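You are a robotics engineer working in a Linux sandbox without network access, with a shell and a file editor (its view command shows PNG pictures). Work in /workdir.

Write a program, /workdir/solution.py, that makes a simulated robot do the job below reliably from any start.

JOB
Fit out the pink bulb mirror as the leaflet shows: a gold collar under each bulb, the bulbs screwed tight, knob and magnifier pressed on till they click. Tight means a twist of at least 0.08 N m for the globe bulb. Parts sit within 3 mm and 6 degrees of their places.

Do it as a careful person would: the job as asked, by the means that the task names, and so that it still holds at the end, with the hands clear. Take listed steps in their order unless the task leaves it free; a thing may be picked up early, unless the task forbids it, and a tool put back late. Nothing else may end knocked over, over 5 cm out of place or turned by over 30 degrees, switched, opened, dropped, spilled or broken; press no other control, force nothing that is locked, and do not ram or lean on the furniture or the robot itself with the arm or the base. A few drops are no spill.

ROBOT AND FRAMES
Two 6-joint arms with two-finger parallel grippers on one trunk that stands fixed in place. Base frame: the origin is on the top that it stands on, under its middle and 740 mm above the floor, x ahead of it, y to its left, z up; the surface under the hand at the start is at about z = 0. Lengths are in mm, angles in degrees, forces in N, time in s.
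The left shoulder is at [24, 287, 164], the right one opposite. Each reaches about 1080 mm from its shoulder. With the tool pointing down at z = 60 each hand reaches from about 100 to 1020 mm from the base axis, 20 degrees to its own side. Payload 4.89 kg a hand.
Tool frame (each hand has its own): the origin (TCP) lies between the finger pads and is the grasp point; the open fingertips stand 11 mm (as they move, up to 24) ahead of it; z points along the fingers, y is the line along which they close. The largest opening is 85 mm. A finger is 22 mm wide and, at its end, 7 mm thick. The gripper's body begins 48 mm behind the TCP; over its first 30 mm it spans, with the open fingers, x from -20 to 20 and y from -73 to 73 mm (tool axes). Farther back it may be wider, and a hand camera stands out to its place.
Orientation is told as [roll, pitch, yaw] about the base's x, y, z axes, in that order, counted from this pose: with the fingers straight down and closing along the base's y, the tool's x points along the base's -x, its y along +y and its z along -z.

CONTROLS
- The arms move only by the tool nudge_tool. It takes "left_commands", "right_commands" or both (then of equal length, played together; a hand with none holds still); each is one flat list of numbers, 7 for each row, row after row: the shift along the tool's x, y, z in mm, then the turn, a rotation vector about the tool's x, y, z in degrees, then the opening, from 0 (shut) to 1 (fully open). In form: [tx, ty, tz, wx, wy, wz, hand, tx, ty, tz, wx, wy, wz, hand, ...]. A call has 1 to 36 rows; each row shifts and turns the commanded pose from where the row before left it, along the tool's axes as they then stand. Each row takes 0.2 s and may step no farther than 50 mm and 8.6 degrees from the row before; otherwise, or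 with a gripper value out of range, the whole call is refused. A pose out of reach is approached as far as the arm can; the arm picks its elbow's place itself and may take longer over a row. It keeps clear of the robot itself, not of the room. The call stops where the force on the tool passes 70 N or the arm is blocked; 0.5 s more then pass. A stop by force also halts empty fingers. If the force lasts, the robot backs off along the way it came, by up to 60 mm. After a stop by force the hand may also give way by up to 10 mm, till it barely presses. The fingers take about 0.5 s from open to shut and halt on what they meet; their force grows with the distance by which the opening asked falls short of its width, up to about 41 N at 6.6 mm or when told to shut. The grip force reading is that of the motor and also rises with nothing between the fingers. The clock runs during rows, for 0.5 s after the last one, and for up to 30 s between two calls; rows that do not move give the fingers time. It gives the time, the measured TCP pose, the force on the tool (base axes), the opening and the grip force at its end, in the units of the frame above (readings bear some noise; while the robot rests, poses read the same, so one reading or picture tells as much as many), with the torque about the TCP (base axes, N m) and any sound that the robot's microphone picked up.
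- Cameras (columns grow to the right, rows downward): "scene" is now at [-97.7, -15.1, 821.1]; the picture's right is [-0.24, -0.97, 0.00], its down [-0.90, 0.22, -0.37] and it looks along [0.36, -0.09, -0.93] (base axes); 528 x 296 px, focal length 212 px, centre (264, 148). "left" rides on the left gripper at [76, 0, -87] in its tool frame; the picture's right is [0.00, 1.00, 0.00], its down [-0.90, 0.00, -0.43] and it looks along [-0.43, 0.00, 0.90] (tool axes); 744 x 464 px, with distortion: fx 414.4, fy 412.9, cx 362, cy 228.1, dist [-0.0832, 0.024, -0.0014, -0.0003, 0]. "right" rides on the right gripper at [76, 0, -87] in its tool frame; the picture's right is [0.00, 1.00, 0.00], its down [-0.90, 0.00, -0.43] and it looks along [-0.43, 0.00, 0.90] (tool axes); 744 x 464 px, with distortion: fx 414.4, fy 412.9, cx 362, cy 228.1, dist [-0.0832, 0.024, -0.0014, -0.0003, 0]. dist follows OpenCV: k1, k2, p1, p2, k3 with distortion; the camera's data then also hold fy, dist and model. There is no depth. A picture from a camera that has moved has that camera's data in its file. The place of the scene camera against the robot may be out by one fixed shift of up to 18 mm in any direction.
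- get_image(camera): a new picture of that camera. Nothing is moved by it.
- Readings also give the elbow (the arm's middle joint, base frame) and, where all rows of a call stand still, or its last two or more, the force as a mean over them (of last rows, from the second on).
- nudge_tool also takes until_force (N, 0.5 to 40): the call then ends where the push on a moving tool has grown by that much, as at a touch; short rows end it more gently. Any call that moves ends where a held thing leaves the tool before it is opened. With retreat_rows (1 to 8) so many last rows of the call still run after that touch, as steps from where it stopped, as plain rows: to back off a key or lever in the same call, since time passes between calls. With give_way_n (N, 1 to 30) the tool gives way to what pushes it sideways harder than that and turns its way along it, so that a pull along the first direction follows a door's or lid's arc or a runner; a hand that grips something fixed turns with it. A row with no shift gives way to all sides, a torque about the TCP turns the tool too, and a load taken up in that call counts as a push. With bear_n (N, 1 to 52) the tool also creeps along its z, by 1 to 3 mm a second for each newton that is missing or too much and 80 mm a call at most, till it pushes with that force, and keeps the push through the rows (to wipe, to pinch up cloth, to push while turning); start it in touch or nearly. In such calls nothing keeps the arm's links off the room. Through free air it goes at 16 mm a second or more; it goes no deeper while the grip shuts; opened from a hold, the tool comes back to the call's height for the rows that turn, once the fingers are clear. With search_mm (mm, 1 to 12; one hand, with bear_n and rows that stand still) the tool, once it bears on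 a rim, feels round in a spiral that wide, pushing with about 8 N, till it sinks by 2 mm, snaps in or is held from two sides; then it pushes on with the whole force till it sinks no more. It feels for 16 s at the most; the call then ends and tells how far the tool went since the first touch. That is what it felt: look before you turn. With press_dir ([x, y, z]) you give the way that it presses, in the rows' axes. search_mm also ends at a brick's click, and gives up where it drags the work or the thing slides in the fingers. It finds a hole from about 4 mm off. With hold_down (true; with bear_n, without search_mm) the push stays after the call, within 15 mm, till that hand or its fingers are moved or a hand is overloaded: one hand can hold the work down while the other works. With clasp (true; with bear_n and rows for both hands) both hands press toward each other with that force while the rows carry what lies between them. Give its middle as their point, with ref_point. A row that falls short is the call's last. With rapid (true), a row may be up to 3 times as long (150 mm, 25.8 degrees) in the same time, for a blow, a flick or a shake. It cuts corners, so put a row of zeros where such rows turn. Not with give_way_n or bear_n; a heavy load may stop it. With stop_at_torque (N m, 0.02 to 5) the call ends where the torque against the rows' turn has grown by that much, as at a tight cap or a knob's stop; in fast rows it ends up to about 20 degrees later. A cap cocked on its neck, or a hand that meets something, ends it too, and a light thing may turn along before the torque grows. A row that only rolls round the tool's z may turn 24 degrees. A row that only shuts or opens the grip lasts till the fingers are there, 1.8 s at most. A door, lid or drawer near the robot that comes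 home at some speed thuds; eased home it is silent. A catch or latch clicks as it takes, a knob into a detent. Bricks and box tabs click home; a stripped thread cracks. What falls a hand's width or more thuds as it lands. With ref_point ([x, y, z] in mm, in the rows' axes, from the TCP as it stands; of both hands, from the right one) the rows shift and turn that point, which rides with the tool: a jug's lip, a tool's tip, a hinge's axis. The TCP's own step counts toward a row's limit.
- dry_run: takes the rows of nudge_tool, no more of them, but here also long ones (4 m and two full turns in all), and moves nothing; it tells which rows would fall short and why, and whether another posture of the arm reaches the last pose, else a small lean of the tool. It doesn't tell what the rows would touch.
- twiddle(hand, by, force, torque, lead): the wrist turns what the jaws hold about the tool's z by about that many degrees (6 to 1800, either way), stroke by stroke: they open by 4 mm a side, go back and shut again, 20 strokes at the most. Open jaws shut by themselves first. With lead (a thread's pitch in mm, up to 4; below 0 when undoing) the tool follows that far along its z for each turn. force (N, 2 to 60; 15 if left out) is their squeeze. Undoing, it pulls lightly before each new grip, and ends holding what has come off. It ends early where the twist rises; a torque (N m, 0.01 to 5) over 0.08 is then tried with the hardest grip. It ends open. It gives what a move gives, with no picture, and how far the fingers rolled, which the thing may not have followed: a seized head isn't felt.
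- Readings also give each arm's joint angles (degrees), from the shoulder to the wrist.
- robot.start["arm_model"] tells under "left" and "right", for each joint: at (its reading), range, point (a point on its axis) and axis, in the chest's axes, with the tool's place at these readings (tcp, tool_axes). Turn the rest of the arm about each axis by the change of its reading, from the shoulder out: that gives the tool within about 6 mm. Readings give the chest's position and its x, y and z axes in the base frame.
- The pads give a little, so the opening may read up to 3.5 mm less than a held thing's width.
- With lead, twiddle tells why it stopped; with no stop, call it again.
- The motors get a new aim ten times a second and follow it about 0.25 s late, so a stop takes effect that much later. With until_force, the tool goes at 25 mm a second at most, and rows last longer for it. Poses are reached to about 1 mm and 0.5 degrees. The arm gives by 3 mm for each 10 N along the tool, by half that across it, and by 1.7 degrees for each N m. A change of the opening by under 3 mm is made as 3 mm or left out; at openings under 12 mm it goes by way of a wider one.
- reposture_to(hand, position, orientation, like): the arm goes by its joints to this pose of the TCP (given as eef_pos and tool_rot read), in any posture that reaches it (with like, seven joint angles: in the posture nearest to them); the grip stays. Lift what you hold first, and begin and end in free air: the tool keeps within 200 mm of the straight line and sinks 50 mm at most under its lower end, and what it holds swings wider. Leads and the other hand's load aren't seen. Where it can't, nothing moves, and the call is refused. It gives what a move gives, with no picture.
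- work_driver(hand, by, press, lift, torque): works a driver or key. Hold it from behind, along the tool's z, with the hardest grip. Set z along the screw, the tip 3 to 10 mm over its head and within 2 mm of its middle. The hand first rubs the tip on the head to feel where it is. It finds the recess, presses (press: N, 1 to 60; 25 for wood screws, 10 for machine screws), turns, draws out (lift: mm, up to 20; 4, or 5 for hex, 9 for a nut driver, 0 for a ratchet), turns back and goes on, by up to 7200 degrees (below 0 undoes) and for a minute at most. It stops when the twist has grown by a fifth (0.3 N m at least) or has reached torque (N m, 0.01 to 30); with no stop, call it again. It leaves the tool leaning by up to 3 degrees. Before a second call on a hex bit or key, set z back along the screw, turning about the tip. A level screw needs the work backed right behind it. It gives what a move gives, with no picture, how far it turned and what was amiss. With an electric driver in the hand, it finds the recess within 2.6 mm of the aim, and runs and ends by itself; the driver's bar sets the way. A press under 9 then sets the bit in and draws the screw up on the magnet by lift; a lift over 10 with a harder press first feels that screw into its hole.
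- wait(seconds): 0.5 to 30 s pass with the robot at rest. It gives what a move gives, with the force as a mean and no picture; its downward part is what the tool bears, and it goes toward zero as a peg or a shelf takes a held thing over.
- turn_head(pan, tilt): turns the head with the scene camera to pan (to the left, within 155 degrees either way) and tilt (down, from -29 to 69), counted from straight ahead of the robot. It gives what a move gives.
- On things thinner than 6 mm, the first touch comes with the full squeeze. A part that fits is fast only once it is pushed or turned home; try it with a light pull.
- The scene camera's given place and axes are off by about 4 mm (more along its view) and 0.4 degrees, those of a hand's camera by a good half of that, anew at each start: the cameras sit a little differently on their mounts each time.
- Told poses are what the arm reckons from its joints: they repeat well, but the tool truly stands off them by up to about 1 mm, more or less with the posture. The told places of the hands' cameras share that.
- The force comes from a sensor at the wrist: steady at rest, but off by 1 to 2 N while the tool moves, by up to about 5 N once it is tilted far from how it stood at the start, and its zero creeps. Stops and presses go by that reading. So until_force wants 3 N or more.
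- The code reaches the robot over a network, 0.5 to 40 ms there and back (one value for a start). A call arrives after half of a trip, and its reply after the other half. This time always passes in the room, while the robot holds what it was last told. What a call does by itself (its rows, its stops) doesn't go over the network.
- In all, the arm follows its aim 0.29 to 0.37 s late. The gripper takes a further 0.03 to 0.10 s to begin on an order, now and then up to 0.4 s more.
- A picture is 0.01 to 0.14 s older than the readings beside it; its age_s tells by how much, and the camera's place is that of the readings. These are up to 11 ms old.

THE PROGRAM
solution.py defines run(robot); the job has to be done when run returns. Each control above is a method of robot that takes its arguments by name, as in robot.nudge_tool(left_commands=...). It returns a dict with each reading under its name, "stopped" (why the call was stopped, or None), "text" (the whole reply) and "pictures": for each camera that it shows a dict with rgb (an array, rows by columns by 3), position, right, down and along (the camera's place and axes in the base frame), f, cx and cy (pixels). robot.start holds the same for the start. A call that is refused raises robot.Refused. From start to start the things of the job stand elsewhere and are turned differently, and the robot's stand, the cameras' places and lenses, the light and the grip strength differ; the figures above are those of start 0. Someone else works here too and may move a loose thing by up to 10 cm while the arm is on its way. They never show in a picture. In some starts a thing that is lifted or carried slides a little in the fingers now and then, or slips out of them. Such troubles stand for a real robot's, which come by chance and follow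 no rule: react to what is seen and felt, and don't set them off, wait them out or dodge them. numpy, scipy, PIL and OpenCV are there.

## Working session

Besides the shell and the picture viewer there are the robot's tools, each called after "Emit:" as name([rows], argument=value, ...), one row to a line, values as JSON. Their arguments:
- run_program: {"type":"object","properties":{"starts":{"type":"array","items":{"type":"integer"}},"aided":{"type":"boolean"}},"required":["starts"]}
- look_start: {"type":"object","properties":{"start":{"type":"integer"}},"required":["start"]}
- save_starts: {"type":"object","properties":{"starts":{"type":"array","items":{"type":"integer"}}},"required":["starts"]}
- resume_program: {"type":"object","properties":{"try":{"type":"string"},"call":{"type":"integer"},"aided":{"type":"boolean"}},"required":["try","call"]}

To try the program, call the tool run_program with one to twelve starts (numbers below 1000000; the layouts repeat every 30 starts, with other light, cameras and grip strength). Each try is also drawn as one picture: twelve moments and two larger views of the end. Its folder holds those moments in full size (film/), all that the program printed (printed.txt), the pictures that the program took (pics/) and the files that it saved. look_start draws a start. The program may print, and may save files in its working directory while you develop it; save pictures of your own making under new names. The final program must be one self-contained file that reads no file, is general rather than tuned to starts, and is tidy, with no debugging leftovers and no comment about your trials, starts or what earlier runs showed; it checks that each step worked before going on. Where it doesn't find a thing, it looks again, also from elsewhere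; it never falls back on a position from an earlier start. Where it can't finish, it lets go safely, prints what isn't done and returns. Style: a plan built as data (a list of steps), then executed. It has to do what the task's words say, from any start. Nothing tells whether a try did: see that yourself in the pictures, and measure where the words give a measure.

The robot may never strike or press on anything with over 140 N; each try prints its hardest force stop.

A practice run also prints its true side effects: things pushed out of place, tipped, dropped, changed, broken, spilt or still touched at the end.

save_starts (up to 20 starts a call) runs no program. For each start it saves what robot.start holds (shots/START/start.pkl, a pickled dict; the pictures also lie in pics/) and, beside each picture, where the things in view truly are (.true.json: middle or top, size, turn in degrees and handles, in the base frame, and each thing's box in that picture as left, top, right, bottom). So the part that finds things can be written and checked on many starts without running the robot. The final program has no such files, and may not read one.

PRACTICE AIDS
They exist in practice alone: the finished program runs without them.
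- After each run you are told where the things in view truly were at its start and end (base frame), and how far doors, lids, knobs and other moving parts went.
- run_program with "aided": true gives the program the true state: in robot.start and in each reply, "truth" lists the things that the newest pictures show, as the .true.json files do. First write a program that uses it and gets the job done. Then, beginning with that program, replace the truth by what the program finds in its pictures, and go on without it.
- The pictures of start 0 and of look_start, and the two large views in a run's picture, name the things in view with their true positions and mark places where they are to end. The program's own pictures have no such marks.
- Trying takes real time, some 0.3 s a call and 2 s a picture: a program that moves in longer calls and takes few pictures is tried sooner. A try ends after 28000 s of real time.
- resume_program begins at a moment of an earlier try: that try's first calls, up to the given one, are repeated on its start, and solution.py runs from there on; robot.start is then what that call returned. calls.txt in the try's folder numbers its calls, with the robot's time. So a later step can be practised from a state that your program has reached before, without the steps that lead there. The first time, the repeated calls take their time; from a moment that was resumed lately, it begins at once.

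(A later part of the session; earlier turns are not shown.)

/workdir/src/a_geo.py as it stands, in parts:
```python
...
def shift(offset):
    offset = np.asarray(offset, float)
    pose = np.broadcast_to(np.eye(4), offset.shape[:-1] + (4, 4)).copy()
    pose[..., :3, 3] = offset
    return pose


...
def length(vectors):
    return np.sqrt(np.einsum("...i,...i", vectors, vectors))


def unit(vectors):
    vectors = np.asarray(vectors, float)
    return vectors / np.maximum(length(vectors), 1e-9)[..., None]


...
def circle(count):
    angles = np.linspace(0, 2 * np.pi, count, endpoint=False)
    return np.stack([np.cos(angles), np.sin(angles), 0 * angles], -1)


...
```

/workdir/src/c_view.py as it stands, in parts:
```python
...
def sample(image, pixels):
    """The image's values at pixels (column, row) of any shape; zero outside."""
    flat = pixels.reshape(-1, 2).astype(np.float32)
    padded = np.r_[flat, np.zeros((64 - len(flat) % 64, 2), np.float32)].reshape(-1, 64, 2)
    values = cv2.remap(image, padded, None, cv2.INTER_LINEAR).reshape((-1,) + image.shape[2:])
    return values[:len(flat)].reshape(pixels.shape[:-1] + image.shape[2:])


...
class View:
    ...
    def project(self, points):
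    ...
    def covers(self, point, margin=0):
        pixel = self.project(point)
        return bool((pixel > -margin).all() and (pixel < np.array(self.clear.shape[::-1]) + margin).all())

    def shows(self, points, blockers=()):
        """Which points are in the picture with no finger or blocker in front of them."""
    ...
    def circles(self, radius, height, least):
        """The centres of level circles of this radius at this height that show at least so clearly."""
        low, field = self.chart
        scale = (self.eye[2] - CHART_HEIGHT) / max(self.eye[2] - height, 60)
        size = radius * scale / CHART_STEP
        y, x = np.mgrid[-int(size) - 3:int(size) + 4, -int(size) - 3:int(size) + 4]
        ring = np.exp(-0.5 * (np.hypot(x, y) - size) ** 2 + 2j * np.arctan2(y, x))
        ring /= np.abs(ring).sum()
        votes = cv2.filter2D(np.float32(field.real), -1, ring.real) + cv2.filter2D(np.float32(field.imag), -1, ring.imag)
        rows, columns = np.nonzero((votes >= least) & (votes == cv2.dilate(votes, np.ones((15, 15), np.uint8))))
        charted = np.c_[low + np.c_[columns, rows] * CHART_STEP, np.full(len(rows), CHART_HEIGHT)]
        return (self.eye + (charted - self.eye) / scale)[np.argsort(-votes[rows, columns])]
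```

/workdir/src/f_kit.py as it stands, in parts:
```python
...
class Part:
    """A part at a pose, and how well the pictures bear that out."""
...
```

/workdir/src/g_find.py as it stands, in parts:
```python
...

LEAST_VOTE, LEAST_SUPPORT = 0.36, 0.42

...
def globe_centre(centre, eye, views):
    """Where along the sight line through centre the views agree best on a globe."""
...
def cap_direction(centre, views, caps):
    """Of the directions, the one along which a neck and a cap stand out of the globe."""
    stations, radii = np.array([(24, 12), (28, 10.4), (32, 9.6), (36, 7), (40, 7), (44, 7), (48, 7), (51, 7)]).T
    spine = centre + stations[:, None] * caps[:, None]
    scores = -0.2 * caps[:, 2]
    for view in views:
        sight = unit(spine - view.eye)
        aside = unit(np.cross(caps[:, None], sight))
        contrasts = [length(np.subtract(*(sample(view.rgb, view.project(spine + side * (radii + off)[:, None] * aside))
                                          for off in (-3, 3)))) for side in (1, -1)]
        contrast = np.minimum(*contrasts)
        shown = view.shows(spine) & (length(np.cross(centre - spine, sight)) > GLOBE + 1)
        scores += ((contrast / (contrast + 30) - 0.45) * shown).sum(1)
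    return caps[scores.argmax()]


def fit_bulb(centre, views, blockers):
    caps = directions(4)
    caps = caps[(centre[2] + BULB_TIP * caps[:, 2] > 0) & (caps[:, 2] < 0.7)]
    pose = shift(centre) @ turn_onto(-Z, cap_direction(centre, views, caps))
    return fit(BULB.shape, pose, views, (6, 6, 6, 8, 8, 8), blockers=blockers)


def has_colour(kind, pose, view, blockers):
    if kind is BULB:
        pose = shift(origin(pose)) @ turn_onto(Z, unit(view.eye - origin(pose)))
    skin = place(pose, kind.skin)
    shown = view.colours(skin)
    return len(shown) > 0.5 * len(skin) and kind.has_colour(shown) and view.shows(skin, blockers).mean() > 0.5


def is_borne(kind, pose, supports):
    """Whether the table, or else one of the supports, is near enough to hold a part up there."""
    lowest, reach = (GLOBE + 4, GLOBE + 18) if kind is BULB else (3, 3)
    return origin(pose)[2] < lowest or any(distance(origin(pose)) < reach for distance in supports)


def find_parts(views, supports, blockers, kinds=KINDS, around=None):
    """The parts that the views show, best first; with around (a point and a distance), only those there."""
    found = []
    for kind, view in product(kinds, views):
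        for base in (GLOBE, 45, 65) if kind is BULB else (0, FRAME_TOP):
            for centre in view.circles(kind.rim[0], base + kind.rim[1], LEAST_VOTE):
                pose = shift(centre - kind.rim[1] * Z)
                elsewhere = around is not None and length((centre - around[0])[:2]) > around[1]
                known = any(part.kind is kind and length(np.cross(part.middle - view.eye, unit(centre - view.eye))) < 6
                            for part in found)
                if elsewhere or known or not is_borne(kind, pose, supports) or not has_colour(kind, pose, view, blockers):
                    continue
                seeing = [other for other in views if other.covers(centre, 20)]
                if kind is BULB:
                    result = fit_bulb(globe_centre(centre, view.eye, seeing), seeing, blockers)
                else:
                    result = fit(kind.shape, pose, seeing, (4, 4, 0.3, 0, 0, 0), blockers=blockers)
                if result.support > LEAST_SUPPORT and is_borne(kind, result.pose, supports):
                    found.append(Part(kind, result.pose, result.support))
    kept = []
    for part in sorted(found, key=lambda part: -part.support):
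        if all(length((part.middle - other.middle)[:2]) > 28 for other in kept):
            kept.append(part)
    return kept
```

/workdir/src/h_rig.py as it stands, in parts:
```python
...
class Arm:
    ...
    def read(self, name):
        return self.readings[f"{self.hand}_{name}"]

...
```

```bash
cd /workdir && grep -h -i -E "TW|twiddle|strokes" runs/008_start0/printed.txt runs/009_start0/printed.txt | cut -c1-420 | head -14; grep -h -i -E "snap" runs/00[4-8]_start0/printed.txt | cut -c1-400 | head -5; cat dev/base.py | head -50
```

```text
TW right t 116.7 [339.9, -143.3, 100.1] [-0.3, -0.5, 0.2] F [0.1, -0.3, 0.2] T [0.05, 0.02, 0.01] op 64.0 0.2 stop  {'fingers rolled': 360.0, 'strokes': 4} []
TW right t 148.7 [339.1, -143.8, 98.0] [-0.2, -0.5, 0.1] F [0.2, -0.6, 0.2] T [0.08, 0.03, 0.0] op 64.0 0.0 stop  {'fingers rolled': 360.0, 'strokes': 4} []
TW right t 188.5 [338.0, -144.6, 96.2] [-0.5, -0.3, 5.5] F [-0.3, -0.6, 0.2] T [0.09, -0.04, -0.01] op 64.0 0.2 stop the twist at the wrist rose to the torque asked for {'fingers rolled': 311.0, 'strokes': 5} []
the twist at the wrist rose to the torque asked for
TW0.12 right t 204.5 [338.0, -144.6, 95.6] [-0.1, -0.1, -1.0] F [0.2, -0.3, 0.3] T [0.03, 0.04, 0.01] op 64.4 0.0 stop the twist at the wrist rose to the torque asked for {'fingers rolled': 1.0, 'strokes': 2} []
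TW0.16 right t 217.4 [337.8, -144.7, 96.3] [-0.2, -0.2, -7.1] F [0.1, -0.8, 0.7] T [0.12, 0.03, 0.0] op 64.0 0.0 stop the twist at the wrist rose to the torque asked for {'fingers rolled': 1.0, 'strokes': 2} []
TW0.2 right t 230.6 [337.4, -144.8, 97.2] [-0.2, -0.2, -12.1] F [0.5, -1.1, 0.8] T [0.16, 0.08, 0.01] op 64.4 0.0 stop the twist at the wrist rose to the torque asked for {'fingers rolled': 0.0, 'strokes': 2} []
TW0.3 right t 243.5 [337.1, -145.0, 97.5] [-0.2, -0.3, -17.3] F [-0.2, -0.7, 0.6] T [0.11, -0.02, 0.0] op 64.0 0.1 stop the twist at the wrist rose to the torque asked for {'fingers rolled': 1.0, 'strokes': 2} []
TW0.45 right t 256.3 [336.6, -144.8, 98.4] [-0.2, -0.3, -26.0] F [-0.1, -0.2, 0.6] T [0.03, -0.01, 0.01] op 64.4 0.1 stop the twist at the wrist rose to the torque asked for {'fingers rolled': 6.0, 'strokes': 2} []
TW0.7 right t 269.2 [336.3, -144.5, 98.9] [-0.1, -0.4, -39.2] F [-0.4, -0.2, 0.8] T [0.04, -0.06, 0.0] op 64.4 0.0 stop the twist at the wrist rose to the torque asked for {'fingers rolled': 12.0, 'strokes': 2} []
1.5s left t 23.2 [175.9, -86.9, 58.2] [-0.2, 0.3, -44.9] F [-4.8, 5.2, 16.1] T [0.1, 0.13, 0.04] op 27.8 41.2 stop  {'heard': 'snap'} []
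1.1s left t 52.1 [178.1, 30.1, 52.9] [0.2, 0.2, -44.8] F [-6.2, 9.9, 21.8] T [0.2, 0.04, 0.06] op 51.4 40.7 stop  {'heard': 'snap'} []
import time, pickle
import numpy as np, cv2
from scipy.spatial.transform import Rotation as Rot
R0=np.diag([-1.,1,-1])
def rpy(r,p,y): return Rot.from_euler('xyz',[r,p,y],degrees=True).as_matrix()@R0
def rv(v): return Rot.from_rotvec(np.radians(v)).as_matrix()
class Dev:
    def __init__(s,robot):
        s.robot=robot; s.r=robot.start; s.op={h:min(1,s.r[h+'_opening']/85) for h in('left','right')}; s.log=[]
    def pose(s,h): return np.array(s.r[h+'_eef_pos'],float),rpy(*s.r[h+'_tool_rot'])
    def rows(s,h,p,R,op=None,step=45,ang=8,frm=None):
        p0,Ra=frm or s.pose(h); p=np.array(p,float)
        if op is None: op=s.op[h]
        w=Rot.from_matrix(Ra.T@R).as_rotvec(degrees=True)
        n=max(1,int(np.ceil(max(np.linalg.norm(p-p0)/step,np.linalg.norm(w)/ang))))
        out=[]
        for i in range(n):
            Ri=Ra@rv(w*i/n)
            out.append([*(Ri.T@(p-p0)/n),*(w/n),op])
        return out
    def send(s,h,rows,quiet=False,**kw):
        for i in range(0,len(rows),36):
            t=time.time()
            s.r=s.robot.nudge_tool(**{h+'_commands':[float(x) for r in rows[i:i+36] for x in r]},**kw)
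            s.op[h]=rows[-1][6]
            if not quiet: s.show(h,f'{time.time()-t:.1f}s')
            if s.r['stopped']: break
        return s.r
    def show(s,h,tag=''):
        r=s.r
        print(tag,h,'t',r['clock'],r[h+'_eef_pos'],r[h+'_tool_rot'],'F',r[h+'_contact_force'],'T',r[h+'_wrist_torque'],'op',r[h+'_opening'],r[h+'_grip_force'],'stop',(r['stopped'] or '')[:70],{k:v for k,v in r.items() if not k.startswith(('left','right','chest','head','clock','text','stopped','pictures','truth','arm_model'))},list(r.get('pictures',{})))
    def go(s,h,p,R=None,op=None,step=45,ang=8,**kw):
        if R is None: R=s.pose(h)[1]
        return s.send(h,s.rows(h,p,R,op,step,ang),**kw)
    def grip(s,h,op): return s.send(h,[[0,0,0,0,0,0,op]])
    def pic(s,c,name=None):
        t=time.time(); r=s.robot.get_image(camera=c); r={**s.r,**r}; s.ri=r; print('pic',name,round(time.time()-t,1)); p=r['pictures'][c]
        if name:
            cv2.imwrite(name+'.png',p['rgb'][:,:,::-1]); pickle.dump(r,open(name+'.pkl','wb'))
        return p
    def cam(s,h,pos,R,**kw):
        return s.go(h,np.array(pos)-R@np.array([76,0,-87.]),R,**kw)
```

```bash
cd /workdir && python3 - <<'E'
import re
p='src/c_view.py'; s=open(p).read()
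s=s.replace('''        """The centres of level circles of this radius at this height that show at least so clearly."""''','''        """Level circles of this radius at this height that show at least so clearly: (clearness, centre)."""''')
s=s.replace('''        return (self.eye + (charted - self.eye) / scale)[np.argsort(-votes[rows, columns])]''','''        return list(zip(votes[rows, columns], self.eye + (charted - self.eye) / scale))''')
open(p,'w').write(s)
p='src/g_find.py'; s=open(p).read()
s=s.replace("LEAST_VOTE, LEAST_SUPPORT = 0.36, 0.42","LEAST_VOTE = 0.36\nLEAST_SUPPORT, FAIR_SUPPORT, GOOD_SUPPORT = 0.42, 0.55, 0.7")
s=s.replace('''        contrast = np.minimum(*contrasts)
        shown = view.shows(spine) & (length(np.cross(centre - spine, sight)) > GLOBE + 1)
        scores += ((contrast / (contrast + 30) - 0.45) * shown).sum(1)
''','''        contrast = np.minimum(*contrasts)
        tint = length(np.subtract(*(unit(sample(view.rgb, view.project(points))) for points in (spine, centre))))
        shown = view.shows(spine) & (length(np.cross(centre - spine, sight)) > GLOBE + 1)
        scores += ((contrast / (contrast + 30) / (1 + (tint / 0.13) ** 4) - 0.4) * shown).sum(1)
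''')
s=s.replace('''    """Of the directions, the one along which a neck and a cap stand out of the globe."""''','''    """Of the directions, the one along which a neck and a cap of the globe's tint stand out of it."""''')
old=s[s.index("    found = []\n"):s.index("    kept = []")]
new='''    found = []
    for kind in kinds:
        bases = (GLOBE, 35, 50, 65) if kind is BULB else (0, FRAME_TOP)
        circles = [(vote, centre, view) for view, base in product(views, bases)
                   for vote, centre in view.circles(kind.rim[0], base + kind.rim[1], LEAST_VOTE)]
        for _, centre, view in sorted(circles, key=lambda circle: -circle[0]):
            pose = shift(centre - kind.rim[1] * Z)
            elsewhere = around is not None and length((centre - around[0])[:2]) > around[1]
            known = any(part.kind is kind and part.support > FAIR_SUPPORT
                        and length(np.cross(part.middle - view.eye, unit(centre - view.eye))) < 16 for part in found)
            if elsewhere or known or not is_borne(kind, pose, supports) or not has_colour(kind, pose, view, blockers):
                continue
            seeing = [other for other in views if other.covers(centre, 20)]
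            if kind is BULB:
                result = fit_bulb(globe_centre(centre, view.eye, seeing), seeing, blockers)
            else:
                result = fit(kind.shape, pose, seeing, (4, 4, 0.3, 0, 0, 0), blockers=blockers)
            if result.support > LEAST_SUPPORT and is_borne(kind, result.pose, supports):
                found.append(Part(kind, result.pose, result.support))
'''
s=s.replace(old,new)
open(p,'w').write(s)
E
export OMP_NUM_THREADS=1; (python3 dev/v8.py /tmp/a.pkl 0 3 5 10 11 12 13 > /tmp/a.txt &  python3 dev/v8.py /tmp/b.pkl 18 21 22 23 27 28 29 > /tmp/b.txt; wait); cat /tmp/a.txt /tmp/b.txt | sed -E 's/ [ckm]0\.[0-9]+\/[^ ]+//g'
```

```text
0 4s  b0.83/1.3/z0.5/t-0 b0.86/0.4/z-0.1/t0 b0.81/0.4/z-0.4/t-2 b0.81/1.0/z0.0/t-0 b0.80/0.5/z-0.3/t-0
3 3s  b0.85/0.9/z0.2/t-0 b0.80/2.0/z0.4/t-1 b0.84/0.8/z0.3/t0 b0.85/0.9/z0.1/t-2 b0.83/2.1/z-0.1/t-3
5 3s  b0.81/1.3/z0.0/t-1 b0.85/1.6/z0.2/t0 b0.84/1.8/z0.8/t-0 b0.95/2.0/z2.3/t-1
10 4s  b0.78/0.7/z0.3/t-0 b0.88/1.4/z0.2/t0 b0.99/5.7/z1.9/t18 b0.90/0.4/z0.4/t-0 b0.87/0.4/z0.6/t-0
11 4s  b1.00/2.1/z-0.1/t-1 b0.84/1.6/z0.3/t-1 b0.99/1.6/z0.7/t2 b0.83/1.9/z0.0/t-0 b0.85/0.2/z0.2/t-0
12 4s  b0.76/1.4/z0.9/t0 b0.98/1.0/z0.9/t2 b0.84/1.2/z0.3/t0 b0.99/0.7/z1.0/t2 b0.83/1.0/z0.1/t-0
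13 4s  b0.91/1.3/z0.9/t1 b0.78/2.0/z1.2/t0 b0.87/1.8/z1.2/t-0 b0.79/0.9/z0.7/t-1 b0.79/0.4/z0.6/t-0
18 4s  b0.84/2.3/z0.6/t-0 b0.90/1.7/z0.7/t0 b0.64/0.6/z1.0/t-1 b0.87/1.6/z0.4/t0 b0.84/0.3/z0.5/t-0
21 3s  b0.86/1.7/z0.7/t0 b0.86/1.3/z0.4/t-0 b0.83/1.6/z0.7/t-1 b0.99/0.8/z1.0/t2 b0.82/1.0/z0.6/t-0
22 4s  b0.91/0.7/z0.5/t-0 b0.83/1.8/z0.2/t0 b0.85/1.8/z0.1/t0 b0.99/0.2/z0.7/t2 b0.84/1.1/z-0.3/t-1
23 3s  b0.81/2.2/z-0.7/t-1 b0.88/1.3/z0.2/t0 b0.83/2.4/z0.4/t-1 b0.88/0.3/z0.6/t-0 b0.98/0.3/z0.4/t1
27 3s  b0.88/1.9/z0.2/t0 b0.90/1.4/z1.0/t0 b0.83/1.1/z0.6/t0 b0.85/0.9/z0.8/t-0 b0.85/0.3/z0.7/t-0
28 3s  b0.90/1.2/z1.1/t-0 b0.84/2.2/z1.1/t-0 b0.83/2.3/z1.2/t-0 b0.92/1.1/z0.3/t0
29 4s  b0.86/1.1/z0.4/t-0 b0.86/1.0/z0.3/t-0 b0.92/0.8/z0.2/t1 b0.85/1.1/z0.2/t-0 b0.85/0.8/z0.5/t0
```

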